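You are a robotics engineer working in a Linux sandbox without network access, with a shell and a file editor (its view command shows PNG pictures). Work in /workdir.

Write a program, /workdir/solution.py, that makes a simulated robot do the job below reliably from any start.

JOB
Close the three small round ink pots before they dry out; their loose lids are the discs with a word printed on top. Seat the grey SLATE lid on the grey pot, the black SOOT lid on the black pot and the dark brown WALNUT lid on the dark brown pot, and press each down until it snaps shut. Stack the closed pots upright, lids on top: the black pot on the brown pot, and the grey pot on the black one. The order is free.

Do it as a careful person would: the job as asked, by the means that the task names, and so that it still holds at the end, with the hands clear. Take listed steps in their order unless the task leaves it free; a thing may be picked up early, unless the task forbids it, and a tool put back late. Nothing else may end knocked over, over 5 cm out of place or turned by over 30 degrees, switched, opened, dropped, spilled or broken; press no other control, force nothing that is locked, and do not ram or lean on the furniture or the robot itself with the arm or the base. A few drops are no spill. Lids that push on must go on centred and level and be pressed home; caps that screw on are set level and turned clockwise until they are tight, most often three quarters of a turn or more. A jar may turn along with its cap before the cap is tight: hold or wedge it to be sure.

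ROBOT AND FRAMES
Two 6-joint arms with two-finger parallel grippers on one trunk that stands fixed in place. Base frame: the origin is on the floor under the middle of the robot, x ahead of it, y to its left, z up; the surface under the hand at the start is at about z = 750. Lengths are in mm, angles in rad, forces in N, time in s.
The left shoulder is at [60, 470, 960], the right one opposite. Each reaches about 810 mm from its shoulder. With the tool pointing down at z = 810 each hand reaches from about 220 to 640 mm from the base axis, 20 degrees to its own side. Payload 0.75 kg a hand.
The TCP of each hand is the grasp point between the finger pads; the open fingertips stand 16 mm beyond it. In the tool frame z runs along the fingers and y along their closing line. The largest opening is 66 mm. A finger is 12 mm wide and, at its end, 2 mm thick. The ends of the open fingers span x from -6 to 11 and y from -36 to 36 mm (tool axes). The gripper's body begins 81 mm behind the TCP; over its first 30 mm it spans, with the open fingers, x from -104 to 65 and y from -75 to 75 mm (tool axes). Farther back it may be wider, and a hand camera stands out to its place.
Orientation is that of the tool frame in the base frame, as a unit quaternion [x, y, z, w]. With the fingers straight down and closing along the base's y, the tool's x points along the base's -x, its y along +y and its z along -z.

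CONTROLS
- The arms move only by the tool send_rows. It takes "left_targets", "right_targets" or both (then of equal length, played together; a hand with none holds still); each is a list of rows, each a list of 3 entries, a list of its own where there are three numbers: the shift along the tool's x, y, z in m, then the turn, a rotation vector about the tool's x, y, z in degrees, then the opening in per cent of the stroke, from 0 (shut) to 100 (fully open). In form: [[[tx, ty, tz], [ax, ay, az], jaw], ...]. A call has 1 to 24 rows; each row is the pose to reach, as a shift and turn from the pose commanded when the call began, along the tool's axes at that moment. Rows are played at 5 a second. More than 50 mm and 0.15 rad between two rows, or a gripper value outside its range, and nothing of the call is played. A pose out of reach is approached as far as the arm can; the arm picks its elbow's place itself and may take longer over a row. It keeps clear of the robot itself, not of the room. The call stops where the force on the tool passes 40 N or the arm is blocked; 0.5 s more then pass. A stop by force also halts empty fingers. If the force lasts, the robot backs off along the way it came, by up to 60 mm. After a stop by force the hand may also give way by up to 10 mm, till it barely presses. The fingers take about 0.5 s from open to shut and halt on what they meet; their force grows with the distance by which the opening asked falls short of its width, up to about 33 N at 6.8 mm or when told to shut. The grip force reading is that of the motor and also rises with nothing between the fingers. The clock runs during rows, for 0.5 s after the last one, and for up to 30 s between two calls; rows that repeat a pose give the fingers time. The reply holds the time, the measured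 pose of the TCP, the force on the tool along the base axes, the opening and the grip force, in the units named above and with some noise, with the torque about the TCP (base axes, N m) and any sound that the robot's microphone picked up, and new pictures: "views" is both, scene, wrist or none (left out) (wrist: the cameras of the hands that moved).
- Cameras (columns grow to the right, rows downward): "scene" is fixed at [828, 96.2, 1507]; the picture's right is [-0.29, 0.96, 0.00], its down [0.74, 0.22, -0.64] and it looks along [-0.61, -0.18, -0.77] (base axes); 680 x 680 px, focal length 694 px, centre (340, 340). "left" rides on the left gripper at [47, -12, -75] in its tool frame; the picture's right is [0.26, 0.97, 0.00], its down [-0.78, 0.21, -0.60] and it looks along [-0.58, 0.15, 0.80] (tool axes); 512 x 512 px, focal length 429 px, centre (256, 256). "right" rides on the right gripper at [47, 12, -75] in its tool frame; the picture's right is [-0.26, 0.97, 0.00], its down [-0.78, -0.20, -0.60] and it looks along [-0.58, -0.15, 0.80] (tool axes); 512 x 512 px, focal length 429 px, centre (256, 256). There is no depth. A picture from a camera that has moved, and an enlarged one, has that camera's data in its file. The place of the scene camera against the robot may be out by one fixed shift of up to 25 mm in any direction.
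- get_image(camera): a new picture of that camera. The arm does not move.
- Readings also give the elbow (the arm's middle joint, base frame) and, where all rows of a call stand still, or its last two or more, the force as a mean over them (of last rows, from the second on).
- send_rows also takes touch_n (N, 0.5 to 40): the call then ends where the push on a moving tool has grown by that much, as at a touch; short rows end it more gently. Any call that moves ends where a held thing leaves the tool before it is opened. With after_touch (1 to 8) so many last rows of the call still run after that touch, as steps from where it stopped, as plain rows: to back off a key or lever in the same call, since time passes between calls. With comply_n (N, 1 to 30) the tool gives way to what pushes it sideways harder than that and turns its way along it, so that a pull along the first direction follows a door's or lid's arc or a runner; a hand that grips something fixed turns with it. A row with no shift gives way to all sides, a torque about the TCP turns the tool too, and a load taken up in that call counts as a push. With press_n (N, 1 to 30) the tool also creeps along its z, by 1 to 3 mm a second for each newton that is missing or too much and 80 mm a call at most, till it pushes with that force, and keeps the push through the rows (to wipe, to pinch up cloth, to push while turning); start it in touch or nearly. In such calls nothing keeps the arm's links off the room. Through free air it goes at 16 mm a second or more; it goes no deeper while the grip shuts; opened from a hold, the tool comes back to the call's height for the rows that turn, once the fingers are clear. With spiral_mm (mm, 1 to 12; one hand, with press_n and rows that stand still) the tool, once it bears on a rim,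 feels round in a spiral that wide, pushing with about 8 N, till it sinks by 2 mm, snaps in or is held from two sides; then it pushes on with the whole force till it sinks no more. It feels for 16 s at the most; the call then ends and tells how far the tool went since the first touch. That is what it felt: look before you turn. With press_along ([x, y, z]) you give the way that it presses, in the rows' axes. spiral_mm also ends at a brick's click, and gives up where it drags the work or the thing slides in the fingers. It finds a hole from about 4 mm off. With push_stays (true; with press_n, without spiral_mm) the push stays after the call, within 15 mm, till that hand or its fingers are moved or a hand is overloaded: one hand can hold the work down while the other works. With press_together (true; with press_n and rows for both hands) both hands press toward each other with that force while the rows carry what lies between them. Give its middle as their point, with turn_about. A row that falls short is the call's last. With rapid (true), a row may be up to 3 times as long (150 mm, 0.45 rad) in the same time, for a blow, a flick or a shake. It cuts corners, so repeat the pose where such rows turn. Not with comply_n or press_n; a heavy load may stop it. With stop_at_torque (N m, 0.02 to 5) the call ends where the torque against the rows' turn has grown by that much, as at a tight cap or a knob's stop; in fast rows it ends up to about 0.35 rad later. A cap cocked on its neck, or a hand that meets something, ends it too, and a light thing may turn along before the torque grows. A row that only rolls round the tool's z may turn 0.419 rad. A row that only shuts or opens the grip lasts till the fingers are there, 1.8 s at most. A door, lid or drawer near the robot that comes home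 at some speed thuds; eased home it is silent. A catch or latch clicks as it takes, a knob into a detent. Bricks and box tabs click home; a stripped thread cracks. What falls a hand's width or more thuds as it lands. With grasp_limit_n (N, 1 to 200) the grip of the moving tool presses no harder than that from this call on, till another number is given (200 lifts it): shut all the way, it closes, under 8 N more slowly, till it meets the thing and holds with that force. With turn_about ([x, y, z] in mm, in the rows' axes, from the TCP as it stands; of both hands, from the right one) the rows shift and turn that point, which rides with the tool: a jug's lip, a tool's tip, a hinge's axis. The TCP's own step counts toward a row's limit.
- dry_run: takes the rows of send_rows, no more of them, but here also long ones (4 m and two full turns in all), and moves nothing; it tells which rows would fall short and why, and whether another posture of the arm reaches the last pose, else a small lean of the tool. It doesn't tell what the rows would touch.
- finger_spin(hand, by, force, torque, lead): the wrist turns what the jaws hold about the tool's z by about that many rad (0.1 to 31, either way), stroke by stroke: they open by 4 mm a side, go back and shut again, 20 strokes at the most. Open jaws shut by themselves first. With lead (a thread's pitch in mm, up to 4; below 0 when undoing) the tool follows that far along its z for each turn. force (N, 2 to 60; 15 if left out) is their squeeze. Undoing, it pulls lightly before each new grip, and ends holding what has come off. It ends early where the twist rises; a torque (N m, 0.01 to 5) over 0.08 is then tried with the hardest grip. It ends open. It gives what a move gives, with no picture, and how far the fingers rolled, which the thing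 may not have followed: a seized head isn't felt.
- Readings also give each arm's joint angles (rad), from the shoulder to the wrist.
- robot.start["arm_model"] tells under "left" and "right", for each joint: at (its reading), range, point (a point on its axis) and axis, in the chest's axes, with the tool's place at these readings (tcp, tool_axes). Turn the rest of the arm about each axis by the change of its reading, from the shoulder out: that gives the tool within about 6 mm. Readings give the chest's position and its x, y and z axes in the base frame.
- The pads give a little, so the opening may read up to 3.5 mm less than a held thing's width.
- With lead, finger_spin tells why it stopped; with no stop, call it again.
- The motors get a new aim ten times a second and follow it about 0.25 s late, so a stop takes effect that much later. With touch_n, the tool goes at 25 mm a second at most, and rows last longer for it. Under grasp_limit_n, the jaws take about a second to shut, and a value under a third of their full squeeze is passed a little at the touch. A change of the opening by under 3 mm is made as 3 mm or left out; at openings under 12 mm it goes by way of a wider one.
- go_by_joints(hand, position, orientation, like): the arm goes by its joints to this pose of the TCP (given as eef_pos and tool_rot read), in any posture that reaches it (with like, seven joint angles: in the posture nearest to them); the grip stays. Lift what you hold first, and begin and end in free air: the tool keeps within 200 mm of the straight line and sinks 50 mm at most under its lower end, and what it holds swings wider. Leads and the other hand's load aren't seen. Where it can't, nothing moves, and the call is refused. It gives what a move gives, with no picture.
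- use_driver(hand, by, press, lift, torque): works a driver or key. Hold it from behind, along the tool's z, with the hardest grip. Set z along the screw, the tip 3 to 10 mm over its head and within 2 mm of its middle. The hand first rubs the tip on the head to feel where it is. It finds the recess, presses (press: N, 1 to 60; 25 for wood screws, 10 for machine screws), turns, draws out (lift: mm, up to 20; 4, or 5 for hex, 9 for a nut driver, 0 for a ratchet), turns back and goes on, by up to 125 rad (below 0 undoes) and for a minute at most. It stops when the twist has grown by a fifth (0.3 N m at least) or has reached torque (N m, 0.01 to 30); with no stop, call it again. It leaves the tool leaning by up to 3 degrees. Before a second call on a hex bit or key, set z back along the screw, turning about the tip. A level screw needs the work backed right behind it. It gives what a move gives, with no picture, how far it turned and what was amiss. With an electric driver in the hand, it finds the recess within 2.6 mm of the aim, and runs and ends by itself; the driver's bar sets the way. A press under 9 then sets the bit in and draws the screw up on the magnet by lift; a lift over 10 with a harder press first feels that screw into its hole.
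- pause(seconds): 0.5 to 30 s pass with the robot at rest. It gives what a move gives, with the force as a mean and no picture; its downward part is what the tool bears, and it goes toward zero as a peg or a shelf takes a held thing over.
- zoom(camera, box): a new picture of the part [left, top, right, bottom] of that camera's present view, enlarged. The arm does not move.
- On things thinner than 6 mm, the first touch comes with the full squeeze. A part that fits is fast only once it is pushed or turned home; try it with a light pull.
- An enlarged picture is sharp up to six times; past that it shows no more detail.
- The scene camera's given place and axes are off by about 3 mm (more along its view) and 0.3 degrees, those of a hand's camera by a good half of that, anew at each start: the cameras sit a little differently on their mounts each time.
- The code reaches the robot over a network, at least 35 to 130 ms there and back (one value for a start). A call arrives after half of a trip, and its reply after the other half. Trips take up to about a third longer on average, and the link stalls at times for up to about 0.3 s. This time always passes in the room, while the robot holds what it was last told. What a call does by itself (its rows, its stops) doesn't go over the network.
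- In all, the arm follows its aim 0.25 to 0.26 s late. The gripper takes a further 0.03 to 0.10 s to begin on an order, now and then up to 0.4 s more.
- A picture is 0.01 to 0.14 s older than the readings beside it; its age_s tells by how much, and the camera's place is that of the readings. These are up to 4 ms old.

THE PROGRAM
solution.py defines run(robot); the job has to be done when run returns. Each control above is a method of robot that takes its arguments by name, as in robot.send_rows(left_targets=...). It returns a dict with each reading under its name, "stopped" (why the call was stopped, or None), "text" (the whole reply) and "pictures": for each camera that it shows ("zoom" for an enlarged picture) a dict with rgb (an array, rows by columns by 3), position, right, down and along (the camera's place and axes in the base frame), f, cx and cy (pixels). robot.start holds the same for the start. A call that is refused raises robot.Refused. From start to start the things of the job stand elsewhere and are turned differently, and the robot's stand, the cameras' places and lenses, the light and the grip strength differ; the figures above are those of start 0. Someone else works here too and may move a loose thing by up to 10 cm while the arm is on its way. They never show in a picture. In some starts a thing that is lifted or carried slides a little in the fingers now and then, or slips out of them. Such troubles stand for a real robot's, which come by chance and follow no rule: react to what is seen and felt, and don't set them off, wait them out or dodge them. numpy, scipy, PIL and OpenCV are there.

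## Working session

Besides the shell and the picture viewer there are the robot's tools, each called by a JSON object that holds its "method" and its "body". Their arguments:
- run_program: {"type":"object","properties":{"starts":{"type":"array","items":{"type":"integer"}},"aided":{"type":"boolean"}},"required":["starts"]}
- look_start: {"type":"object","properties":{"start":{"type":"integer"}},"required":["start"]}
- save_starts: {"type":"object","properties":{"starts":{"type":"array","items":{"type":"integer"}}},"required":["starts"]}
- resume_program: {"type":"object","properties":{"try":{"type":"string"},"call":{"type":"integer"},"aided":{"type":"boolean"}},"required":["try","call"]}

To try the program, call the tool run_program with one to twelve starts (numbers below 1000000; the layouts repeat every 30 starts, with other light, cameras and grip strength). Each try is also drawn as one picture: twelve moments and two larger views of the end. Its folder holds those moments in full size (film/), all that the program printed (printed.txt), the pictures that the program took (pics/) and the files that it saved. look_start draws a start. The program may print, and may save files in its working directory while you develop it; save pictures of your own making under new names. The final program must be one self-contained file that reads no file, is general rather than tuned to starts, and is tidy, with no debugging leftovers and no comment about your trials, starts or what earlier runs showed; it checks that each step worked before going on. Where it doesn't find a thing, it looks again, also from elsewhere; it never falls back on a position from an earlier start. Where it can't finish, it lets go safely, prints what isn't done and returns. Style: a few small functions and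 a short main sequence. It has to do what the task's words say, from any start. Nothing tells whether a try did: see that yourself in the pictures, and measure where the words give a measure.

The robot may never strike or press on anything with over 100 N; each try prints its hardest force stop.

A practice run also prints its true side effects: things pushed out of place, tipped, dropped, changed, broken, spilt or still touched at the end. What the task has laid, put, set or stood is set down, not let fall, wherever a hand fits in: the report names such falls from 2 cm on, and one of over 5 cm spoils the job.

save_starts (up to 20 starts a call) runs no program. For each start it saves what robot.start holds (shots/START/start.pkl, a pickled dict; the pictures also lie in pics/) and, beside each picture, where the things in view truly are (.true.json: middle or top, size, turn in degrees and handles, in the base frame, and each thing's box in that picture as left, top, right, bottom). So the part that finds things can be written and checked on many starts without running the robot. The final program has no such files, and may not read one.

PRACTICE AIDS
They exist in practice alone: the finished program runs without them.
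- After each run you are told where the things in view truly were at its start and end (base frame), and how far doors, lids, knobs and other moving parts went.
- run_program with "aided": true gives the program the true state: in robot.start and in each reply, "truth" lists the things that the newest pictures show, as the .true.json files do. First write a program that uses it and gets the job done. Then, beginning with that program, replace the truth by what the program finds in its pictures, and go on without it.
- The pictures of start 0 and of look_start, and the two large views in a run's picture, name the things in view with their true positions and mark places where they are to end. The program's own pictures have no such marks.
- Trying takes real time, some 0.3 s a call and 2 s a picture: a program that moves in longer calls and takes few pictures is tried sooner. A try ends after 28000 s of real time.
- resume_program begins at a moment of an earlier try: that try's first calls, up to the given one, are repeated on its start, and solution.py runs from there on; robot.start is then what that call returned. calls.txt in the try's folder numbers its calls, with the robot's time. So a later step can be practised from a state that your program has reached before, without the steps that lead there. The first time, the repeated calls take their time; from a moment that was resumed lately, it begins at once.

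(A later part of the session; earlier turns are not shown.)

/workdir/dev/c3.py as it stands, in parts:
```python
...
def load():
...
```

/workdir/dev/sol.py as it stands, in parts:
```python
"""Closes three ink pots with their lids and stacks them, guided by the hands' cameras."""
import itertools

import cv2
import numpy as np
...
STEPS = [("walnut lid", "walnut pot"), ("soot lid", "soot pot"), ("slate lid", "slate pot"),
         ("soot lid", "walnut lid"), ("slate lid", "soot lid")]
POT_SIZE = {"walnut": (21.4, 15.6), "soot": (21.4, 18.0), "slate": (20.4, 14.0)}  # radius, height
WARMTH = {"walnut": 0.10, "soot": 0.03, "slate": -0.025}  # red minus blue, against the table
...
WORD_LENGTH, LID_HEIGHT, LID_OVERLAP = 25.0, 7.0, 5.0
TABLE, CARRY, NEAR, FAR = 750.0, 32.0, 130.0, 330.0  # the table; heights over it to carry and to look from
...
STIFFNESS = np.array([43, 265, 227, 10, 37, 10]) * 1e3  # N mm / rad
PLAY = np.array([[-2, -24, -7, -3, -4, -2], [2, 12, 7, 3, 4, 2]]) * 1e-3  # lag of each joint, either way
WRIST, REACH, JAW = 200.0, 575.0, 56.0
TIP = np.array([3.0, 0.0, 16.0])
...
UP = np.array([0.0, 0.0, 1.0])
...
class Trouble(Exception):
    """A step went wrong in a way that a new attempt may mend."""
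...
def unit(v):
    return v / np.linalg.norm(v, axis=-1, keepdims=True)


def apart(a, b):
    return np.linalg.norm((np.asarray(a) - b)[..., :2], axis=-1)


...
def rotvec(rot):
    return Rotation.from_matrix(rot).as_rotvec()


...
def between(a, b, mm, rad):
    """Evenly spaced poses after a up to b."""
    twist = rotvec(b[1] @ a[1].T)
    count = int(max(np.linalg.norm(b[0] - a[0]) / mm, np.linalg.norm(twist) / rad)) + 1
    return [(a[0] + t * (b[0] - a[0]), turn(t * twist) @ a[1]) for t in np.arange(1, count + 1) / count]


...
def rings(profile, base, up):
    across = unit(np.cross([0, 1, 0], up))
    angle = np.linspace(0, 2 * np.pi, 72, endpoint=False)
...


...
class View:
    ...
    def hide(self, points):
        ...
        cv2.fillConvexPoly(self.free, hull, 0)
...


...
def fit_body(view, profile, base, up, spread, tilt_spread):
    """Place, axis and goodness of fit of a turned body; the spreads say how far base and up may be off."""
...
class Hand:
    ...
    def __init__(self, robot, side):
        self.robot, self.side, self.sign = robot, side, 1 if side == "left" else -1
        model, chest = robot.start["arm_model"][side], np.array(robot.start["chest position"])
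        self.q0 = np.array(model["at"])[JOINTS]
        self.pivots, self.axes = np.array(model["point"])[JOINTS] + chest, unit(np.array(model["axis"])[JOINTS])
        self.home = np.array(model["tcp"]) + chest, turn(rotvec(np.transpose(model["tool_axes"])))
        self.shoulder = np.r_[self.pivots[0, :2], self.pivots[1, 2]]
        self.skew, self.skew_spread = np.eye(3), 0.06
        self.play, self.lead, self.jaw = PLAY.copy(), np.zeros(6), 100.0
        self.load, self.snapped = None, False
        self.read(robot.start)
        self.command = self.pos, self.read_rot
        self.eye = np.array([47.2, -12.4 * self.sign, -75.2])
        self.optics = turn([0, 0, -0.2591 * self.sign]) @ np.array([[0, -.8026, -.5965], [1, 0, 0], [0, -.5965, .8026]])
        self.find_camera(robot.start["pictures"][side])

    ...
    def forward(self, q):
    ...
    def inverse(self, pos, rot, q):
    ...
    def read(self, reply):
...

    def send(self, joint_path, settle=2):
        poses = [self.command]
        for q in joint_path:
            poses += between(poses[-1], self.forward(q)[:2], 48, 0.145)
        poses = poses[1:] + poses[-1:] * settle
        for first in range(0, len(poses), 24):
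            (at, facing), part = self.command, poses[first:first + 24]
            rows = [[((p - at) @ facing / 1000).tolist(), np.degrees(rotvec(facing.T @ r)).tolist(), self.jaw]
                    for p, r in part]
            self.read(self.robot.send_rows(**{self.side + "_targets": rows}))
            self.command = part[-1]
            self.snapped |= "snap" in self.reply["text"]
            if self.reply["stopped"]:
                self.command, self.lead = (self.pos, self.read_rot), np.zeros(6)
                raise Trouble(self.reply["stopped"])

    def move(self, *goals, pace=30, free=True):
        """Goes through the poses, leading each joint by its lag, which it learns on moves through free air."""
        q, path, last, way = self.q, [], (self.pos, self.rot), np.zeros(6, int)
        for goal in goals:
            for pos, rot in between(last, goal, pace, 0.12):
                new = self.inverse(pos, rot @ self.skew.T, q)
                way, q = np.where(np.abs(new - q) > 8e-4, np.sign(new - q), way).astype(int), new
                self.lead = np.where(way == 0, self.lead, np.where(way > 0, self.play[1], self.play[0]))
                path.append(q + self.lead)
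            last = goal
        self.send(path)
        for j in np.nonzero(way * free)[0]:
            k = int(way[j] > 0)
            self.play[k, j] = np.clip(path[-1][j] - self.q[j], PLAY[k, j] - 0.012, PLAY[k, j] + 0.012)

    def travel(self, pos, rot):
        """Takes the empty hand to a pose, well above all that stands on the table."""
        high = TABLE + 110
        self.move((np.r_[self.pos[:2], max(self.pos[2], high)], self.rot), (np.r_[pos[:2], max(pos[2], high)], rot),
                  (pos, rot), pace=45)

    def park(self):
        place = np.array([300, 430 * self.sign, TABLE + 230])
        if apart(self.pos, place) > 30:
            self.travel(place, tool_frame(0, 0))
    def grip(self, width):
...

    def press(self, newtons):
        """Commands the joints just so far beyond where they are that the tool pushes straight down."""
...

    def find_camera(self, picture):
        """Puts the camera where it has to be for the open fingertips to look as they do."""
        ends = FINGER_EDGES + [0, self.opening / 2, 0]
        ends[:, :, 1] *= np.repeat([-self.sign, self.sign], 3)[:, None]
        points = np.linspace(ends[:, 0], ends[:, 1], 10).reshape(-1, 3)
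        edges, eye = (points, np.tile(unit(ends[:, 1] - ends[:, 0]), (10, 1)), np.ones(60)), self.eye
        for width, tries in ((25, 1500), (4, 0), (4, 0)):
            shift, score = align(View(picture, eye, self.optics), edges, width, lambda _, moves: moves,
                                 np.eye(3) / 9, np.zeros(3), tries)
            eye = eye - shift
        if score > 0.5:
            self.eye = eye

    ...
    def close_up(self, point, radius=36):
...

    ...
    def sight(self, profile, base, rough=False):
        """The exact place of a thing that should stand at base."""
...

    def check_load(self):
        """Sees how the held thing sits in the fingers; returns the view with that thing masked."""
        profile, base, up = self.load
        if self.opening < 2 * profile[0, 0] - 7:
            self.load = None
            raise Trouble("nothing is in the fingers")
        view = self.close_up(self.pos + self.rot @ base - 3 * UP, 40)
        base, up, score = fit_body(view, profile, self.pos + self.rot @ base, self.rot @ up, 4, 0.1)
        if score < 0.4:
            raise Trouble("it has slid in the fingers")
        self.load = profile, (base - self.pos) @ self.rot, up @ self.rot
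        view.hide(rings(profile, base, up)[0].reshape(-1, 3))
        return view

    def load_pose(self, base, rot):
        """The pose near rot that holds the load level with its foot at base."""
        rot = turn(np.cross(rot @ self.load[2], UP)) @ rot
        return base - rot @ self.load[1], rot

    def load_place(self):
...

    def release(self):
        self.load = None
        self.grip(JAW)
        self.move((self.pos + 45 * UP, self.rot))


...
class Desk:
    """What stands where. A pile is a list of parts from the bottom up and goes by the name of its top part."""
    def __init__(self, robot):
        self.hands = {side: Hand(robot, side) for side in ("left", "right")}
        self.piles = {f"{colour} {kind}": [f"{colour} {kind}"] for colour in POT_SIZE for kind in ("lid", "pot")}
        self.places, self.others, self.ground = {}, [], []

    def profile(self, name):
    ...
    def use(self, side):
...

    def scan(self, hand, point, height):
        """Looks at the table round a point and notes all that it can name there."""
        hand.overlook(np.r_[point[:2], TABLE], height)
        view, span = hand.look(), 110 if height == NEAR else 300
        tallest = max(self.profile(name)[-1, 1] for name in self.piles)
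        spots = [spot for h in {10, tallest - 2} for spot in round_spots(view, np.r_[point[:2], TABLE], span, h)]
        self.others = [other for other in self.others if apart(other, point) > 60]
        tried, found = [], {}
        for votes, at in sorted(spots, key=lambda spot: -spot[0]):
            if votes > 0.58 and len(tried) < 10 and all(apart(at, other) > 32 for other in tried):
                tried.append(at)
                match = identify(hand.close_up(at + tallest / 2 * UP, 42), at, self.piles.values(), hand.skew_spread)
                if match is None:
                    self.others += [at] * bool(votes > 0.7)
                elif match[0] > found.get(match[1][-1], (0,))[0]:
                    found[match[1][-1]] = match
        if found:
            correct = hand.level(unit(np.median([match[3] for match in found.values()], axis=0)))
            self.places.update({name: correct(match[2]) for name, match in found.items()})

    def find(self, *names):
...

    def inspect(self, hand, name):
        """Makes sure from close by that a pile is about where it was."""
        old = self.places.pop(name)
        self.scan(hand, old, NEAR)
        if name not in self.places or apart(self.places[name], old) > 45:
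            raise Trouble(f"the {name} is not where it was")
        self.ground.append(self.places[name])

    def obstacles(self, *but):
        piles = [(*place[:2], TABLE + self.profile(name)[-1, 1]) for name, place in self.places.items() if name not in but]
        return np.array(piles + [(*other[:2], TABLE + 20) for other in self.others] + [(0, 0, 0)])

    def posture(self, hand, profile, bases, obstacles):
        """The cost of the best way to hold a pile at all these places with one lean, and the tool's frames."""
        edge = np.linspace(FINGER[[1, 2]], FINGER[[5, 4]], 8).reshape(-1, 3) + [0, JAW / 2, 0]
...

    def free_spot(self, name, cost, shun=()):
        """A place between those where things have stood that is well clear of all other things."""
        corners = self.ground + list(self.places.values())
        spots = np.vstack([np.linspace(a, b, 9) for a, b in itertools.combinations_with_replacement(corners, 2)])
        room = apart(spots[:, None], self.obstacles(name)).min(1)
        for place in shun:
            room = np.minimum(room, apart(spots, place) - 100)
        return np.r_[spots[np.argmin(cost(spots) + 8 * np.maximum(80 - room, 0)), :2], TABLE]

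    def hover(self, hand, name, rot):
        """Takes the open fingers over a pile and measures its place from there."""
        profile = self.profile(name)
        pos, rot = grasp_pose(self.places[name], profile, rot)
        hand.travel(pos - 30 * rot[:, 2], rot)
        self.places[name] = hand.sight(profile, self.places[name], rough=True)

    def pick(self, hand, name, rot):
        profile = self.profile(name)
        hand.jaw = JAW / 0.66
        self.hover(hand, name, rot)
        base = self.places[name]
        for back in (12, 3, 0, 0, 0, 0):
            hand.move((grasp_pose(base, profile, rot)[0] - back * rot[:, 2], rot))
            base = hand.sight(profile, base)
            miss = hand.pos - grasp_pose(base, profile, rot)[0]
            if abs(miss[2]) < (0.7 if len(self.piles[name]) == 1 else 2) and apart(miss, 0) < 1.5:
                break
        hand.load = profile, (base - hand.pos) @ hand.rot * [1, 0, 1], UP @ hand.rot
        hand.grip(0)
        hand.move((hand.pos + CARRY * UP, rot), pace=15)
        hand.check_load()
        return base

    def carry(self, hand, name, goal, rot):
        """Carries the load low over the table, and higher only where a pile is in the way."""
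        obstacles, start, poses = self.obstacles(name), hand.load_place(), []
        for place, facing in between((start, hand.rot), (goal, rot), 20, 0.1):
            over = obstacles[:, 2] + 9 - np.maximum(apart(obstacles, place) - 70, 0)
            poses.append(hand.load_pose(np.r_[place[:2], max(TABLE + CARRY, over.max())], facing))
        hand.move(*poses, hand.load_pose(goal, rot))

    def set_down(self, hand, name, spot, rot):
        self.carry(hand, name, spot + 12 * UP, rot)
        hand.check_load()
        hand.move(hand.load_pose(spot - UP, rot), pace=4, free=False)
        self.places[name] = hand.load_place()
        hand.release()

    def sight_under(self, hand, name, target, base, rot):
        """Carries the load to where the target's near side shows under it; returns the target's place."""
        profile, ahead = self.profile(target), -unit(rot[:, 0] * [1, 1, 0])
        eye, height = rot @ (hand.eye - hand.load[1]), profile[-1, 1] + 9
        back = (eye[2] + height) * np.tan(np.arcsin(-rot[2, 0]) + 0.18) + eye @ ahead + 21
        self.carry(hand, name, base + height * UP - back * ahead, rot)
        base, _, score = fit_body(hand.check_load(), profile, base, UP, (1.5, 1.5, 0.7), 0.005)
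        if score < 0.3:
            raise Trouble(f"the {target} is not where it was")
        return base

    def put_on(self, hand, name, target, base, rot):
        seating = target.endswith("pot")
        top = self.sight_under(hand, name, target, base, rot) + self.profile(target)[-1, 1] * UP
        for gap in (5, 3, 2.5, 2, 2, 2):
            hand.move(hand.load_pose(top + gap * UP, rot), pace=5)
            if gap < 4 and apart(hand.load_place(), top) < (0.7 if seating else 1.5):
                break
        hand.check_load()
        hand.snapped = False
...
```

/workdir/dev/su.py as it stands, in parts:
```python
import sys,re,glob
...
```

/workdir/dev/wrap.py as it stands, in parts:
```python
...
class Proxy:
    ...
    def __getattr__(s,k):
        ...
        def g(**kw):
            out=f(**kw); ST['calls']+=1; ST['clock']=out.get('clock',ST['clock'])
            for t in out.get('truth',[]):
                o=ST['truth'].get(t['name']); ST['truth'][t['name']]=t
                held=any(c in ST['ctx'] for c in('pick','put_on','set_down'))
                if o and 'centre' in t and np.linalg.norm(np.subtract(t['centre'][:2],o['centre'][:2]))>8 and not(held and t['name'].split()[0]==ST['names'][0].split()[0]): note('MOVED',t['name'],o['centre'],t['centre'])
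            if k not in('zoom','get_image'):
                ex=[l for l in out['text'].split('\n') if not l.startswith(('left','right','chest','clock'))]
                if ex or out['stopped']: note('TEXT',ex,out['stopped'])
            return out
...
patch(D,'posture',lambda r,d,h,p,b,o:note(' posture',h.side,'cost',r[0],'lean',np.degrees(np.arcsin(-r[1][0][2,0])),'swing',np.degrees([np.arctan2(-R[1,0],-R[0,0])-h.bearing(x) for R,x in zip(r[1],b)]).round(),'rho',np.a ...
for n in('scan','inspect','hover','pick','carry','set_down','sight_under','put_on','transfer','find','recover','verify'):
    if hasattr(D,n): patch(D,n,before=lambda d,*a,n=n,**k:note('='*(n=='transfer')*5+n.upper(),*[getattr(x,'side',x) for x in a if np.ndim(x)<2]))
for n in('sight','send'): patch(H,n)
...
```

```bash
cd /workdir; python3 dev/su.py 014 | grep -A1 '==' | grep -v '^--' | cut -c1-90 | paste - - | cut -c1-150; for s in 7 13; do grep -B3 -A1 'heard: snap' runs/014_start$s/log.txt | cut -c1-200; done; grep -h -B6 -A1 TROUBLE runs/014_start6/log.txt runs/014_start10/log.txt | cut -c1-160
```

```text
== runs/014_start1  182.5 #148 END cpu 53.09 | the slate pot is not where it was	   snaps at ['10', '6']
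== runs/014_start2   40.0 #29 END cpu 14.23 | the walnut pot is not where it was	   snaps at []
== runs/014_start3   94.5 #77 END cpu 33.58 | the soot pot is not where it was	   snaps at ['6']
== runs/014_start4   79.3 #67 END cpu 20.45 | the soot pot is not where it was	   snaps at ['10']
== runs/014_start6   22.9 #15 END cpu 10.04 | it is not where it was	   snaps at []
== runs/014_start7  161.0 #128 END cpu 35.24 | the slate pot is not where it was	   snaps at ['10', '10']
== runs/014_start8   38.7 #30 END cpu 14.34 | the walnut pot is not where it was	   snaps at []
== runs/014_start9  186.6 #155 END cpu 44.63 | the walnut lid is not where it was	   snaps at ['10', '10', '10']
== runs/014_start10   27.2 #19 END cpu 14.95 | it is not where it was	   snaps at []
== runs/014_start11   91.9 #71 END cpu 25.96 | the soot pot is not where it was	   snaps at ['6']
== runs/014_start13  146.9 #121 END cpu 42.79 | the slate pot is not where it was	   snaps at ['6', '6']
== runs/014_start28   38.4 #28 END cpu 9.76 | the walnut pot is not where it was	   snaps at []
  51.9 #40 MOVED chipboard card [740.0, 250.0, 750.0] [645.0, 245.0, 750.0]
  51.9 #40 MOVED album tie [693.0, 131.0, 752.0] [712.0, 124.0, 752.0]
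  51.9 #40 MOVED chipboard card [645.0, 245.0, 750.0] [740.0, 250.0, 750.0]
  51.9 #40 TEXT ['heard: snap'] None
  51.9 #40   press 10 [556.9 140.3 761.5] F [-11.   6.  14.] ([556.0, 139.0], [761.0, 768.0], 0) ([556.0, 139.0], [750.0, 766.0], 0)
--
 118.6 #90   press 6 [486.5  29.4 767.9] F [ 4. -4. 10.] ([485.0, 28.0], [765.0, 774.0], 2) ([483.0, 29.0], [750.0, 768.0], 1)
 119.8 #91 MOVED album tie [712.0, 124.0, 752.0] [693.0, 131.0, 752.0]
 119.8 #91 MOVED album tie [693.0, 131.0, 752.0] [712.0, 124.0, 752.0]
 119.8 #91 TEXT ['heard: snap'] None
 119.8 #91   press 10 [484.5  32.6 763.8] F [ 4. -4. 12.] ([483.0, 31.0], [763.0, 770.0], 0) ([483.0, 31.0], [750.0, 768.0], 0)
  40.9 #31   move left [511.6   6.5 781. ] err [ 1.5 -2.1  4. ] q5 0.97 F [ 12. -12.   4.] open 42.70 ([511.0, 1.0], [764.0, 773.0], 2) ([510.0, 3.0], [750.0, 766.0], 0)
  42.2 #32 MOVED album tie [712.0, 123.0, 752.0] [693.0, 131.0, 752.0]
  42.2 #32 MOVED album tie [693.0, 131.0, 752.0] [712.0, 123.0, 752.0]
  42.2 #32 TEXT ['heard: snap'] None
  42.2 #32   press 6 [512.    6.9 761.8] F [-8.  8.  8.] ([509.0, 4.0], [760.0, 769.0], 1) ([509.0, 4.0], [750.0, 766.0], 0)
--
 108.7 #87    fit check_load h7 [ 430.6 -119.6  767.7] d [-0.  -0.   0.1] tilt [ 0.1 -0.1] score 0.74
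 108.7 #87    load [ 3.4 -0.1 16.2] [-1.3  0.9] open 42.70
 110.6 #88   move right [ 433.3 -118.   777.4] err [-0.4  0.3  1.9] q5 1.05 F [2. 1. 8.] open 42.70 ([428.0, -115.0], [764.0, 772.0], 1) ([428.0, -115.0], [750.0, 768.0], 0)
 111.8 #89 TEXT ['heard: snap'] None
 111.8 #89   press 6 [ 430.3 -119.8  762.3] F [-4. -2. 12.] ([427.0, -116.0], [762.0, 770.0], 1) ([427.0, -116.0], [750.0, 768.0], 0)
  22.9 #14 MOVED album tie [612.0, 123.0, 752.0] [593.0, 131.0, 752.0]
  22.9 #14 MOVED album tie [593.0, 131.0, 752.0] [612.0, 123.0, 752.0]
  22.9 #14   move left [440.3  80.2 801.3] err [ 0.7 -2.8  2.6] q5 1.21 F [ 2. -4.  4.] open 65.90
  22.9 #15 MOVED album tie [612.0, 123.0, 752.0] [593.0, 131.0, 752.0]
  22.9 #15 MOVED album tie [593.0, 131.0, 752.0] [612.0, 123.0, 752.0]
  22.9 #15    fit sight h16 [456.3  83.8 745.3] d [-1.4 -3.  -4.4] tilt [ 0.4 -0.2] score 0.06
  22.9 #15 TROUBLE in sight : it is not where it was
  22.9 #15 END cpu 10.04
--
  27.2 #18 MOVED album tie [662.0, 173.0, 752.0] [643.0, 181.0, 752.0]
  27.2 #18 MOVED album tie [643.0, 181.0, 752.0] [662.0, 173.0, 752.0]
  27.2 #18   move left [345.  210.  802.1] err [-0.8 -3.  -1.5] q5 0.87 F [ 0. -1.  7.] open 65.90
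  27.2 #19 MOVED album tie [662.0, 173.0, 752.0] [643.0, 181.0, 752.0]
  27.2 #19 MOVED album tie [643.0, 181.0, 752.0] [662.0, 173.0, 752.0]
  27.2 #19    fit sight h16 [361.2 199.2 754.8] d [-1.1 -0.8  4.3] tilt [0.  0.2] score 0.04
  27.2 #19 TROUBLE in sight : it is not where it was
  27.2 #19 END cpu 14.95
```

```bash
cd /workdir; python3 - <<'E'
s=open('dev/sol.py').read()
def rep(a,b):
    global s
    assert s.count(a)==1,(s.count(a),a)
    s=s.replace(a,b)
def block(a,b,new):
    global s
    i=s.index(a); j=s.index(b,i) if b else len(s)
    s=s[:i]+new+s[j:]
rep('''PLAY = np.array([[-2, -24, -7, -3, -4, -2], [2, 12, 7, 3, 4, 2]]) * 1e-3  # lag of each joint, either way
''','''PLAY = np.array([[-2, -30, -5, -2, -6, -2], [2, 9, 9, 2, 2, 2]]) * 1e-3  # lag of each joint, either way
SAG = np.array([[0, -9, 0, 0, 0, 0], [0, -4, 0, 0, 0, 0]]) * 1e-5  # its change for each mm of reach past 500
''')
block('    def send(self','    def travel(','''    def send(self, joint_path, settle=2):
        poses = [self.command]
        for q in joint_path:
            poses += between(poses[-1], self.forward(q)[:2], 48, 0.145)
        poses = poses[1:] + poses[-1:] * settle
        for first in range(0, len(poses), 24):
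            (at, facing), part = self.command, poses[first:first + 24]
            rows = [[((p - at) @ facing / 1000).tolist(), np.degrees(rotvec(facing.T @ r)).tolist(), self.jaw]
                    for p, r in part]
            self.read(self.robot.send_rows(**{self.side + "_targets": rows}))
            self.command = part[-1]
            for sound in re.findall(r"\\b(snap|pop)\\b", self.reply["text"]):
                self.shut = sound == "snap"
            if self.reply["stopped"]:
                self.command, self.halted = (self.pos, self.read_rot), True
                raise Trouble(self.reply["stopped"])

    def lag(self):
        return self.play + SAG * (apart(self.pos, self.shoulder) - 500)

    def move(self, *goals, pace=30, free=True):
        """Goes through the poses, leading each joint by its lag, which it learns on moves through free air."""
        q, path, last, way = self.q, [], (self.pos, self.rot), np.zeros(6, int)
        for goal in goals:
            for pos, rot in between(last, goal, pace, 0.12):
                new = self.inverse(pos, rot @ self.skew.T, q)
                way, q = np.where(np.abs(new - q) > 8e-4, np.sign(new - q), way).astype(int), new
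                lag = self.play + SAG * (apart(pos, self.shoulder) - 500)
                self.lead = np.where(way == 0, self.lead, np.where(way > 0, lag[1], lag[0]))
                path.append(q + self.lead)
            last = goal
        self.send(path)
        learnt = self.play + 0.6 * (q - self.q) * (way == [[-1], [1]]) * free
        self.play = np.clip(learnt, PLAY - 0.015, PLAY + 0.015)

    def regain(self):
        """After a call that was cut short, rises and gives the arm a known command again."""
        if self.halted:
            self.halted = False
            self.move((self.pos + 15 * UP, self.rot), pace=8, free=False)
            self.command, self.lead = (self.pos, self.read_rot), np.zeros(6)
            self.read(self.robot.go_by_joints(hand=self.side, position=self.pos.tolist(),
                                              orientation=Rotation.from_matrix(self.read_rot).as_quat().tolist(),
                                              like=self.reply[self.side + "_joint angles"]))

''')
rep('''    def lag(self):
        return self.play + SAG * (apart(self.pos, self.shoulder) - 500)

''','')
rep('import itertools\n','import itertools\nimport re\n')
rep('self.load, self.snapped = None, False','self.load, self.shut, self.halted = None, False, False')
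block('    def check_load(','    def load_pose(','''    def holds(self):
        return self.opening > 2 * self.load[0][0, 0] - 7

    def check_load(self):
        """Sees how the held thing sits in the fingers; returns the view with that thing masked."""
        if not self.holds():
            raise Trouble("nothing is in the fingers")
        profile, base, up = self.load
        view = self.close_up(self.load_place() - 3 * UP, 42)
        base, up, score = fit_body(view, profile, self.load_place(), self.rot @ up, 4, 0.1)
        if score < 0.4:
            raise Trouble("it has slid in the fingers")
        self.load = profile, (base - self.pos) @ self.rot, up @ self.rot
        view.hide(rings(profile, base, up)[0].reshape(-1, 3))
        return view

''')
rep('''        self.move((self.pos + 45 * UP, self.rot))
''','''        self.move((self.pos + 35 * UP, self.rot), pace=12)
''')
rep('''        self.places, self.others, self.ground = {}, [], []
''','''        self.places, self.others, self.ground, self.taken = {}, [], [], None
''')
block('    def inspect(','    def obstacles(','''    def inspect(self, hand, name):
        """Makes sure from close by that a pile is about where it was, and whole."""
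        old, pile = self.places.pop(name), self.piles[name]
        self.scan(hand, old, NEAR)
        if len(pile) > 2 and self.places.get(name, np.zeros(3))[2] < TABLE - 9:
            self.piles.update({name: pile[-2:], pile[-3]: pile[:-2]})
            self.places.update({name: old, pile[-3]: old})
            raise Trouble(f"the {name} is not on top of the stack")
        if name not in self.places or apart(self.places[name], old) > 45:
            self.scan(hand, old, FAR)
            raise Trouble(f"the {name} is not where it was")
        self.ground.append(self.places[name])

''')
block('    def free_spot(','    def hover(','''    def free_spot(self, name, cost):
        """A place between those where things have stood that is well clear of all other things."""
        corners = self.ground + list(self.places.values())
        spots = np.vstack([np.linspace(a, b, 9) for a, b in itertools.combinations_with_replacement(corners, 2)])
        room = apart(spots[:, None], self.obstacles(name)).min(1)
        return np.r_[spots[np.argmin(cost(spots) + 8 * np.maximum(80 - room, 0)), :2], TABLE]

''')
block('        hand.load = profile, (base - hand.pos)',None,'''        hand.load = profile, (base - hand.pos) @ hand.rot * [1, 0, 1], UP @ hand.rot
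        self.taken = hand, name, base
        hand.grip(0)
        hand.move((hand.pos + max(TABLE + CARRY - base[2], 12) * UP, rot), pace=10)
        hand.check_load()

    def carry(self, hand, name, goal, rot):
        """Carries the load in short legs, low over the table and higher only where a pile is in the way."""
        obstacles = self.obstacles(name)
        for place, facing in between((hand.load_place(), hand.rot), (goal, rot), 40, 0.4)[:-1]:
            over = obstacles[:, 2] + 11 - np.maximum(apart(obstacles, place) - 90, 0)
            hand.move(hand.load_pose(np.r_[place[:2], max(TABLE + CARRY, over.max())], facing), pace=14)
            if not hand.holds():
                raise Trouble("nothing is in the fingers")
        hand.move(hand.load_pose(goal, rot), pace=10)

    def set_down(self, hand, name, spot):
        rot = self.posture(hand, self.profile(name), [spot], self.obstacles(name))[1][0]
        spot = np.r_[spot[:2], min(self.taken[2][2], TABLE + 2)]
        self.carry(hand, name, spot + CARRY * UP, rot)
        hand.move(hand.load_pose(spot + 6 * UP, rot), pace=7, free=False)
        hand.move(hand.load_pose(spot - UP, rot), pace=3, free=False)
        if hand.load_place()[2] > spot[2] + 8:
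            self.others.append(spot)
            raise Trouble("something stands in the way")
        self.places[name] = hand.load_place()
        hand.release()

    def sight_under(self, hand, name, target, base, rot):
        """Carries the load to where the target's near side shows under it; returns the target's place."""
        profile, ahead = self.profile(target), -unit(rot[:, 0] * [1, 1, 0])
        for shift in (12, 18):
            self.carry(hand, name, base + (profile[-1, 1] + 11) * UP + shift * ahead, rot)
            seen, _, score = fit_body(hand.check_load(), profile, base, UP, (1.5, 1.5, 0.7), 0.005)
            if score > 0.33:
                return seen
        raise Trouble(f"the {target} is not where it was")

    def put_on(self, hand, name, target, base, rot):
        """Centres the load just over the target and lowers it; a lid is pressed until it snaps."""
        seating = target.endswith("pot")
        top = self.sight_under(hand, name, target, base, rot) + self.profile(target)[-1, 1] * UP
        for gap in (7, 4, 3, 2.5, 2.5, 2.5, 2.5):
            hand.move(hand.load_pose(top + gap * UP, rot), pace=5)
            hand.check_load()
            if gap < 4 and apart(hand.load_place(), top) < (0.8 if seating else 1.5):
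                break
        hand.shut = not seating
        hand.move(hand.load_pose(top - (LID_OVERLAP if seating else 0.5) * UP, rot), pace=3, free=False)
        if seating or not hand.shut:
            hand.press_shut()
        self.piles[name] = self.piles.pop(target) + self.piles[name]
        self.places[name] = np.r_[hand.load_place()[:2], self.places.pop(target)[2]]
        hand.release()
        self.places[name] = hand.sight(self.profile(name), self.places[name])

    def move_aside(self, hand, name, cost):
        """Moves a pile to the free spot of least cost."""
        self.scan(hand, self.free_spot(name, cost), NEAR)
        self.inspect(hand, name)
        spot = self.free_spot(name, cost)
        self.pick(hand, name, self.posture(hand, self.profile(name), [self.places[name], spot], self.obstacles(name))[1][0])
        self.set_down(hand, name, spot)

    def transfer(self, name, target):
        """Puts a pile on the target, or on a spot that both hands reach where one hand alone cannot do it."""
        self.find(name, target)

        def plan(hand):
            goal = self.places[target] + self.profile(target)[-1, 1] * UP
            return self.posture(hand, self.profile(name), [self.places[name], goal], self.obstacles(name, target))

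        def reach(spots):
            return np.max([apart(spots, hand.shoulder) for hand in self.hands.values()], axis=0)

        cost, side = min((plan(hand)[0], side) for side, hand in self.hands.items())
        if cost > 4 and reach(self.places[name]) > reach(self.free_spot(name, reach)) + 20:
            return self.move_aside(self.nearest(name), name, reach)
        hand = self.use(side)
        self.inspect(hand, name)
        if self.places[name][2] > TABLE + 7:
            return self.move_aside(hand, name, lambda spots: apart(spots, self.places[name]))
        self.inspect(hand, target)
        frames = plan(hand)[1]
        self.hover(hand, target, frames[1])
        base, skew = self.places[target], hand.skew
        self.pick(hand, name, frames[0])
        hand.skew = skew
        self.put_on(hand, name, target, base, frames[1])

    def free_hands(self):
        """Puts back what a hand still holds after a step that failed, or notes where it was lost."""
        for hand in self.hands.values():
            hand.regain()
        if self.taken and self.taken[0].load:
            hand, name, origin = self.taken
            self.places[name] = hand.load_place()
            if not hand.holds():
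                return hand.release()
            hand.move((hand.pos + np.clip(TABLE + CARRY - hand.load_place()[2], 10, 30) * UP, hand.rot), pace=8, free=False)
            self.set_down(hand, name, self.free_spot(name, lambda spots: apart(spots, origin)))

    def steps_left(self):
        return [(name, target) for name, target in STEPS if target in self.piles]

    def work(self):
        """Does the next step; returns True once there is none and the finished stack has been seen."""
        self.free_hands()
        if self.steps_left():
            self.transfer(*self.steps_left()[0])
            return False
        self.find("slate lid")
        self.inspect(self.nearest("slate lid"), "slate lid")
        return True


def attempt(robot, action):
    try:
        return action()
    except (Trouble, robot.Refused) as trouble:
        print("Trouble:", trouble)


def run(robot):
    desk = Desk(robot)
    done = any(attempt(robot, desk.work) for _ in range(ATTEMPTS))
    for action in [desk.free_hands] * 3 + [hand.park for hand in desk.hands.values()]:
        attempt(robot, action)
    for name, target in desk.steps_left():
        print(f"Not done: the {name} is not on the {target}.")
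    print("The pots are closed and stacked." if done else "The finished stack was not seen.")
''')
rep('''    def scan(self''','''    def nearest(self, name):
        return self.use(min(self.hands, key=lambda side: apart(self.hands[side].shoulder, self.places[name])))

    def scan(self''')
rep('''    def find_camera(''','''    def press_shut(self):
        for newtons in range(6, 35, 4):
            if not self.shut:
                self.press(newtons)
        self.press(0)
        if not self.shut:
            raise Trouble("the lid did not snap")

    def find_camera(''')
rep('''POT_SIZE = {''','''ATTEMPTS = 24
POT_SIZE = {''')
open('dev/sol.py','w').write(s)

s=open('dev/wrap.py').read()
rep("if o and 'centre' in t and","if o and 'ink pot' in t['name'] and")
rep("'recover','verify'","'move_aside','free_hands'")
rep("for x in a if np.ndim(x)<2]","for x in a if np.ndim(x)<2 and not callable(x)]")
open('dev/wrap.py','w').write(s)
E
grep -n "def pick" -A22 dev/sol.py
```

```text
601:    def pick(self, hand, name, rot):
602-        profile = self.profile(name)
603-        hand.jaw = JAW / 0.66
604-        self.hover(hand, name, rot)
605-        base = self.places[name]
606-        for back in (12, 3, 0, 0, 0, 0):
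607-            hand.move((grasp_pose(base, profile, rot)[0] - back * rot[:, 2], rot))
608-            base = hand.sight(profile, base)
609-            miss = hand.pos - grasp_pose(base, profile, rot)[0]
610-            if abs(miss[2]) < (0.7 if len(self.piles[name]) == 1 else 2) and apart(miss, 0) < 1.5:
611-                break
612-        hand.load = profile, (base - hand.pos) @ hand.rot * [1, 0, 1], UP @ hand.rot
613-        self.taken = hand, name, base
614-        hand.grip(0)
615-        hand.move((hand.pos + max(TABLE + CARRY - base[2], 12) * UP, rot), pace=10)
616-        hand.check_load()
617-
618-    def carry(self, hand, name, goal, rot):
619-        """Carries the load in short legs, low over the table and higher only where a pile is in the way."""
620-        obstacles = self.obstacles(name)
621-        for place, facing in between((hand.load_place(), hand.rot), (goal, rot), 40, 0.4)[:-1]:
622-            over = obstacles[:, 2] + 11 - np.maximum(apart(obstacles, place) - 90, 0)
623-            hand.move(hand.load_pose(np.r_[place[:2], max(TABLE + CARRY, over.max())], facing), pace=14)
```

{"method": "run_program", "body": {"starts": [6], "aided": true}}

```text
start 6: the program ran to its end; ended at 399 s after 320 calls; force stops 1, the hardest at 40 N; side effects: none; picture: runs/015_start6/film.png
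truly, at the start (base frame, mm): walnut ink pot middle [437.0, 85.0, 758.0], turned -78.0 degrees; soot ink pot middle [414.0, -20.0, 759.0], turned 10.0 degrees; slate ink pot middle [378.0, -175.0, 757.0], turned 100.0 degrees; walnut ink pot lid middle [310.0, 90.0, 753.0], turned -90.0 degrees; soot ink pot lid middle [310.0, -50.0, 753.0], turned -90.0 degrees; chipboard card middle [545.0, 245.0, 750.0], turned -87.0 degrees; album tie middle [593.0, 131.0, 752.0]; slate ink pot lid middle [310.0, -190.0, 753.0], turned -90.0 degrees; album tie middle [612.0, 123.0, 752.0]; journal card middle [585.0, 29.0, 766.0], turned 114.0 degrees; red album page middle [594.0, 13.0, 766.0], turned to 180.5 degrees (shut 0.0, open 180.0); album cover middle [592.0, 13.0, 756.0], turned to 180.5 degrees (shut 0.0, open 180.0); washi tape roll middle [360.0, -310.0, 757.0], turned -90.0 degrees; chipboard tag middle [535.0, 380.0, 750.0], turned -2.0 degrees; chipboard card middle [640.0, 250.0, 750.0], turned -94.0 degrees; chipboard tag middle [645.0, 380.0, 750.0], turned 3.0 degrees
truly, at the end (base frame, mm): walnut ink pot middle [437.0, 85.0, 758.0], turned -78.0 degrees; soot ink pot middle [437.0, 85.0, 777.0], turned 20.0 degrees; slate ink pot middle [436.0, 84.0, 795.0], turned 136.0 degrees; walnut ink pot lid middle [437.0, 85.0, 764.0], turned -78.0 degrees; soot ink pot lid middle [437.0, 85.0, 784.0], turned -84.0 degrees; washi tape roll middle [360.0, -310.0, 757.0], turned -90.0 degrees; chipboard tag middle [535.0, 380.0, 750.0], turned -2.0 degrees; rubber stamp middle [525.0, -575.0, 764.0], turned -84.0 degrees; chipboard card middle [545.0, 245.0, 750.0], turned -87.0 degrees; rubber stamp middle [585.0, -572.0, 764.0], turned -95.0 degrees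; slate ink pot lid middle [436.0, 84.0, 800.0], turned -60.0 degrees; album tie middle [609.0, -257.0, 753.0]; album tie middle [628.0, -280.0, 753.0]
truly, parts that move: red album page turns from 0 (shut) to 180 (open) degrees: 180.5 at the start, 180.5 to 180.5 on the way, 180.5 at the end; album cover turns from 0 (shut) to 180 (open) degrees: 180.5 at the start, 180.5 to 180.5 on the way, 180.5 at the end; striped album page turns from 0 (shut) to 180 (open) degrees: -0 at the start, -0 to -0 on the way, -0 at the end; olive album page turns from 0 (shut) to 180 (open) degrees: -0 at the start, -0 to -0 on the way, -0 at the end; brown album page turns from 0 (shut) to 180 (open) degrees: -0 at the start, -0 to -0 on the way, -0 at the end
Trouble: stopped in row 3 (right hand): the force on the tool passed its limit at 40 N (the readings are from after the stop); the commanded pose is now the measured one
The pots are closed and stacked.
```

```bash
cd /workdir; python3 dev/su.py 015; grep -B14 -A12 TROUBLE runs/015_start6/log.txt | cut -c1-210
```

```text
== runs/015_start6  399.4 #320 END cpu 85.36 | Trouble: stopped in row 3 (right hand): the force on the tool passed its limit at 40 N (the readings are from after the stop); the commanded pose is now the measured one / The pots are closed and stacked.
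   snaps at ['10', '6', '6']
    147.6 #115 TEXT ['stops so far: 1, the hardest at 40 N', 'stopped in row 3 (right hand): the force on the tool passed its limit at 40 N (the readings are from after the 
    147.6 #115 TROUBLE in send : stopped in row 3 (right hand): the force on the tool passed its limit at 40 N (the readings are from after the stop); the commanded pose is 
    149.0 #116 TEXT ['stops so far: 1, the hardest at 40 N'] None
    149.9 #117 TEXT ['stops so far: 1, the hardest at 40 N'] None
    151.3 #118 TEXT ['stops so far: 1, the hardest at 40 N'] None
    153.2 #119 TEXT ['stops so far: 1, the hardest at 40 N'] None
    154.9 #120 TEXT ['stops so far: 1, the hardest at 40 N'] None
    156.7 #121 TEXT ['stops so far: 1, the hardest at 40 N'] None
    158.6 #122 TEXT ['stops so far: 1, the hardest at 40 N'] None
    160.0 #123 TEXT ['stops so far: 1, the hardest at 40 N'] None
    161.6 #124 TEXT ['stops so far: 1, the hardest at 40 N'] None
    163.2 #125 TEXT ['stops so far: 1, the hardest at 40 N'] None
    165.5 #126 TEXT ['stops so far: 1, the hardest at 40 N'] None
    171.2 #130 TEXT ['stops so far: 1, the hardest at 40 N'] None
    176.7 #134 TEXT ['stops so far: 1, the hardest at 40 N'] None
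    179.9 #136 TEXT ['stops so far: 1, the hardest at 40 N'] None
    181.4 #138 TEXT ['stops so far: 1, the hardest at 40 N'] None
    183.0 #140 TEXT ['stops so far: 1, the hardest at 40 N'] None
    184.5 #142 TEXT ['stops so far: 1, the hardest at 40 N'] None
    186.1 #144 TEXT ['stops so far: 1, the hardest at 40 N'] None
    188.1 #146 TEXT ['stops so far: 1, the hardest at 40 N'] None
    189.9 #147 TEXT ['stops so far: 1, the hardest at 40 N'] None
    191.8 #149 TEXT ['stops so far: 1, the hardest at 40 N'] None
    193.4 #150 TEXT ['stops so far: 1, the hardest at 40 N'] None
    195.1 #151 TEXT ['stops so far: 1, the hardest at 40 N'] None
    196.9 #152 TEXT ['stops so far: 1, the hardest at 40 N'] None
    199.1 #154 TEXT ['stops so far: 1, the hardest at 40 N'] None
    200.7 #156 TEXT ['stops so far: 1, the hardest at 40 N'] None
    202.3 #158 TEXT ['stops so far: 1, the hardest at 40 N'] None
    203.8 #160 TEXT ['stops so far: 1, the hardest at 40 N'] None
    205.3 #162 TEXT ['stops so far: 1, the hardest at 40 N'] None
    206.8 #164 TEXT ['stops so far: 1, the hardest at 40 N'] None
    208.4 #166 TEXT ['stops so far: 1, the hardest at 40 N'] None
    210.2 #168 TEXT ['stops so far: 1, the hardest at 40 N'] None
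    211.7 #169 TEXT ['heard: snap', 'stops so far: 1, the hardest at 40 N'] None
    212.9 #170 TEXT ['stops so far: 1, the hardest at 40 N'] None
    214.3 #171 TEXT ['stops so far: 1, the hardest at 40 N'] None
    215.9 #172 TEXT ['stops so far: 1, the hardest at 40 N'] None
    219.5 #174 TEXT ['stops so far: 1, the hardest at 40 N'] None
    223.8 #178 TEXT ['stops so far: 1, the hardest at 40 N'] None
    227.2 #181 TEXT ['stops so far: 1, the hardest at 40 N'] None
    230.0 #183 TEXT ['stops so far: 1, the hardest at 40 N'] None
    231.6 #185 TEXT ['stops so far: 1, the hardest at 40 N'] None
    233.1 #187 TEXT ['stops so far: 1, the hardest at 40 N'] None
    234.7 #189 TEXT ['stops so far: 1, the hardest at 40 N'] None
    236.7 #191 TEXT ['stops so far: 1, the hardest at 40 N'] None
    238.5 #192 TEXT ['stops so far: 1, the hardest at 40 N'] None
    240.2 #194 TEXT ['stops so far: 1, the hardest at 40 N'] None
    241.8 #195 TEXT ['stops so far: 1, the hardest at 40 N'] None
    243.5 #196 TEXT ['stops so far: 1, the hardest at 40 N'] None
    245.6 #198 TEXT ['stops so far: 1, the hardest at 40 N'] None
    247.1 #200 TEXT ['stops so far: 1, the hardest at 40 N'] None
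    248.7 #202 TEXT ['stops so far: 1, the hardest at 40 N'] None
    250.6 #204 TEXT ['stops so far: 1, the hardest at 40 N'] None
    251.8 #205 TEXT ['heard: snap', 'stops so far: 1, the hardest at 40 N'] None
    253.1 #206 TEXT ['stops so far: 1, the hardest at 40 N'] None
    254.7 #207 TEXT ['stops so far: 1, the hardest at 40 N'] None
    256.3 #208 TEXT ['stops so far: 1, the hardest at 40 N'] None
    259.9 #210 TEXT ['stops so far: 1, the hardest at 40 N'] None
    263.3 #211 TEXT ['stops so far: 1, the hardest at 40 N'] None
    271.4 #216 TEXT ['stops so far: 1, the hardest at 40 N'] None
    276.6 #220 TEXT ['stops so far: 1, the hardest at 40 N'] None
    280.1 #222 TEXT ['stops so far: 1, the hardest at 40 N'] None
    281.7 #224 TEXT ['stops so far: 1, the hardest at 40 N'] None
    283.3 #226 TEXT ['stops so far: 1, the hardest at 40 N'] None
    284.8 #228 TEXT ['stops so far: 1, the hardest at 40 N'] None
    286.8 #230 TEXT ['stops so far: 1, the hardest at 40 N'] None
    288.6 #231 TEXT ['stops so far: 1, the hardest at 40 N'] None
    290.5 #233 TEXT ['stops so far: 1, the hardest at 40 N'] None
    292.2 #234 TEXT ['stops so far: 1, the hardest at 40 N'] None
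    294.0 #235 TEXT ['stops so far: 1, the hardest at 40 N'] None
    296.4 #237 TEXT ['stops so far: 1, the hardest at 40 N'] None
    298.0 #239 TEXT ['stops so far: 1, the hardest at 40 N'] None
    299.5 #241 TEXT ['stops so far: 1, the hardest at 40 N'] None
    301.4 #243 TEXT ['stops so far: 1, the hardest at 40 N'] None
    303.4 #244 TEXT ['stops so far: 1, the hardest at 40 N'] None
    305.1 #245 TEXT ['stops so far: 1, the hardest at 40 N'] None
    309.1 #247 TEXT ['stops so far: 1, the hardest at 40 N'] None
    312.6 #248 TEXT ['stops so far: 1, the hardest at 40 N'] None
    315.1 #250 TEXT ['stops so far: 1, the hardest at 40 N'] None
    318.4 #253 TEXT ['stops so far: 1, the hardest at 40 N'] None
    320.0 #255 TEXT ['stops so far: 1, the hardest at 40 N'] None
    321.5 #257 TEXT ['stops so far: 1, the hardest at 40 N'] None
    323.2 #259 TEXT ['stops so far: 1, the hardest at 40 N'] None
    325.1 #261 TEXT ['stops so far: 1, the hardest at 40 N'] None
    328.0 #263 TEXT ['stops so far: 1, the hardest at 40 N'] None
    329.8 #264 TEXT ['stops so far: 1, the hardest at 40 N'] None
    331.9 #266 TEXT ['stops so far: 1, the hardest at 40 N'] None
    333.6 #267 TEXT ['stops so far: 1, the hardest at 40 N'] None
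    335.2 #268 TEXT ['stops so far: 1, the hardest at 40 N'] None
    336.8 #269 TEXT ['stops so far: 1, the hardest at 40 N'] None
    338.7 #270 TEXT ['stops so far: 1, the hardest at 40 N'] None
    340.5 #271 TEXT ['stops so far: 1, the hardest at 40 N'] None
    341.9 #272 TEXT ['stops so far: 1, the hardest at 40 N'] None
    343.6 #273 TEXT ['stops so far: 1, the hardest at 40 N'] None
    345.2 #274 TEXT ['stops so far: 1, the hardest at 40 N'] None
    349.4 #275 TEXT ['stops so far: 1, the hardest at 40 N'] None
    352.6 #276 TEXT ['stops so far: 1, the hardest at 40 N'] None
    355.8 #279 TEXT ['stops so far: 1, the hardest at 40 N'] None
    359.6 #283 TEXT ['stops so far: 1, the hardest at 40 N'] None
    362.5 #285 TEXT ['stops so far: 1, the hardest at 40 N'] None
    364.1 #287 TEXT ['stops so far: 1, the hardest at 40 N'] None
    365.6 #289 TEXT ['stops so far: 1, the hardest at 40 N'] None
    367.2 #291 TEXT ['stops so far: 1, the hardest at 40 N'] None
    368.7 #293 TEXT ['stops so far: 1, the hardest at 40 N'] None
    370.2 #295 TEXT ['stops so far: 1, the hardest at 40 N'] None
    372.3 #297 TEXT ['stops so far: 1, the hardest at 40 N'] None
    374.1 #298 TEXT ['stops so far: 1, the hardest at 40 N'] None
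    376.1 #300 TEXT ['stops so far: 1, the hardest at 40 N'] None
    377.7 #301 TEXT ['stops so far: 1, the hardest at 40 N'] None
    379.4 #302 TEXT ['stops so far: 1, the hardest at 40 N'] None
    381.2 #303 TEXT ['stops so far: 1, the hardest at 40 N'] None
    383.2 #305 TEXT ['stops so far: 1, the hardest at 40 N'] None
    384.9 #307 TEXT ['stops so far: 1, the hardest at 40 N'] None
    386.4 #309 TEXT ['stops so far: 1, the hardest at 40 N'] None
    388.0 #311 TEXT ['stops so far: 1, the hardest at 40 N'] None
    389.7 #313 TEXT ['stops so far: 1, the hardest at 40 N'] None
    391.7 #314 TEXT ['stops so far: 1, the hardest at 40 N'] None
    393.4 #315 TEXT ['stops so far: 1, the hardest at 40 N'] None
    395.5 #317 TEXT ['stops so far: 1, the hardest at 40 N'] None
    399.4 #320 TEXT ['stops so far: 1, the hardest at 40 N'] None
 136.1 #104   move right [412.2 -11.  783.3] err [0.4 1.3 0.2] q5 1.23 F [21. 28. -6.] open 43.00 ([414.0, -19.0], [763.0, 783.0], 13) ([414.0, -19.0], [750.0, 768.0], 0)
 136.1 #105    fit check_load h7 [412.  -11.2 768. ] d [-0.1  0.2  0.3] tilt [-6.9 -9. ] score 0.73
 136.1 #105    load [ 1.7 -0.1 15.5] [10.6 -1.4] open 43.00
 137.9 #106   move right [414.2  -8.9 782.4] err [-5.1 -8.1  0.7] q5 1.63 F [-16. -21.   3.] open 43.00 ([408.0, -28.0], [771.0, 780.0], 2) ([414.0, -19.0], [750.0, 768.0], 0)
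 137.9 #107    fit check_load h7 [407.2 -20.6 767.1] d [ 0.4  0.1 -1. ] tilt [-1.6 -1.2] score 0.70
 137.9 #107    load [ 1.2 -0.3 16.4] [11.9 -0.7] open 43.00
 139.1 #108   move right [414.2  -8.8 775.8] err [-5.  -8.2  7.3] q5 1.63 F [-14. -19.   2.] open 43.00 ([408.0, -28.0], [771.0, 780.0], 2) ([414.0, -19.0], [750.0, 768.0], 0)
 140.3 #109   press 6 [408.2 -19.  759.3] F [22. 30. -1.] ([409.0, -26.0], [754.0, 780.0], 19) ([416.0, -17.0], [750.0, 768.0], 0)
 141.6 #110   press 10 [410.5 -15.4 759. ] F [19. 25.  7.] ([411.0, -23.0], [753.0, 781.0], 21) ([418.0, -13.0], [750.0, 768.0], 0)
 142.8 #111   press 14 [411.8 -12.6 759.2] F [17. 22. 10.] ([412.0, -21.0], [753.0, 781.0], 21) ([419.0, -11.0], [750.0, 768.0], 0)
 144.1 #112   press 18 [412.7 -10.9 759. ] F [16. 20. 14.] ([413.0, -19.0], [753.0, 781.0], 21) ([420.0, -9.0], [750.0, 768.0], 0)
 145.3 #113   press 22 [412.6 -10.5 756.9] F [16. 19. 16.] ([413.0, -19.0], [753.0, 781.0], 21) ([420.0, -9.0], [750.0, 768.0], 0)
 146.5 #114   press 26 [412.2 -11.4 752.1] F [17. 21. 17.] ([412.0, -20.0], [752.0, 781.0], 22) ([420.0, -9.0], [750.0, 768.0], 0)
 147.6 #115 TEXT ['stops so far: 1, the hardest at 40 N', 'stopped in row 3 (right hand): the force on the tool passed its limit at 40 N (the readings are from after the stop); the commanded pose is now the mea
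 147.6 #115 TROUBLE in send : stopped in row 3 (right hand): the force on the tool passed its limit at 40 N (the readings are from after the stop); the commanded pose is now the measured one
 147.6 #115 FREE_HANDS
 149.0 #116 TEXT ['stops so far: 1, the hardest at 40 N'] None
 149.0 #116   move right [410.6 -11.8 778.9] err [ 1.5  3.4 11.5] q5 1.25 F [ 0.  1. -9.] open 40.50
 149.9 #117 TEXT ['stops so far: 1, the hardest at 40 N'] None
 151.3 #118 TEXT ['stops so far: 1, the hardest at 40 N'] None
 151.3 #118   move right [411.4  -9.6 798.4] err [-1.  -1.2 -3.2] q5 1.29 F [ 1. -0. -8.] open 40.50
 151.3 #118 SET_DOWN right soot lid [310.7 -42.7 750. ]
 151.3 #118  posture right cost 0.00 lean -0.00 swing [0.] rho [495.]
 151.3 #118 CARRY right soot lid [310.7 -42.7 779.3]
 153.2 #119 TEXT ['stops so far: 1, the hardest at 40 N'] None
 153.2 #119   move right [379.  -18.3 797.8] err [ -3.8  -4.2 -14.5] q5 1.57 F [-20. -29.   2.] open 40.50
 154.9 #120 TEXT ['stops so far: 1, the hardest at 40 N'] None
```

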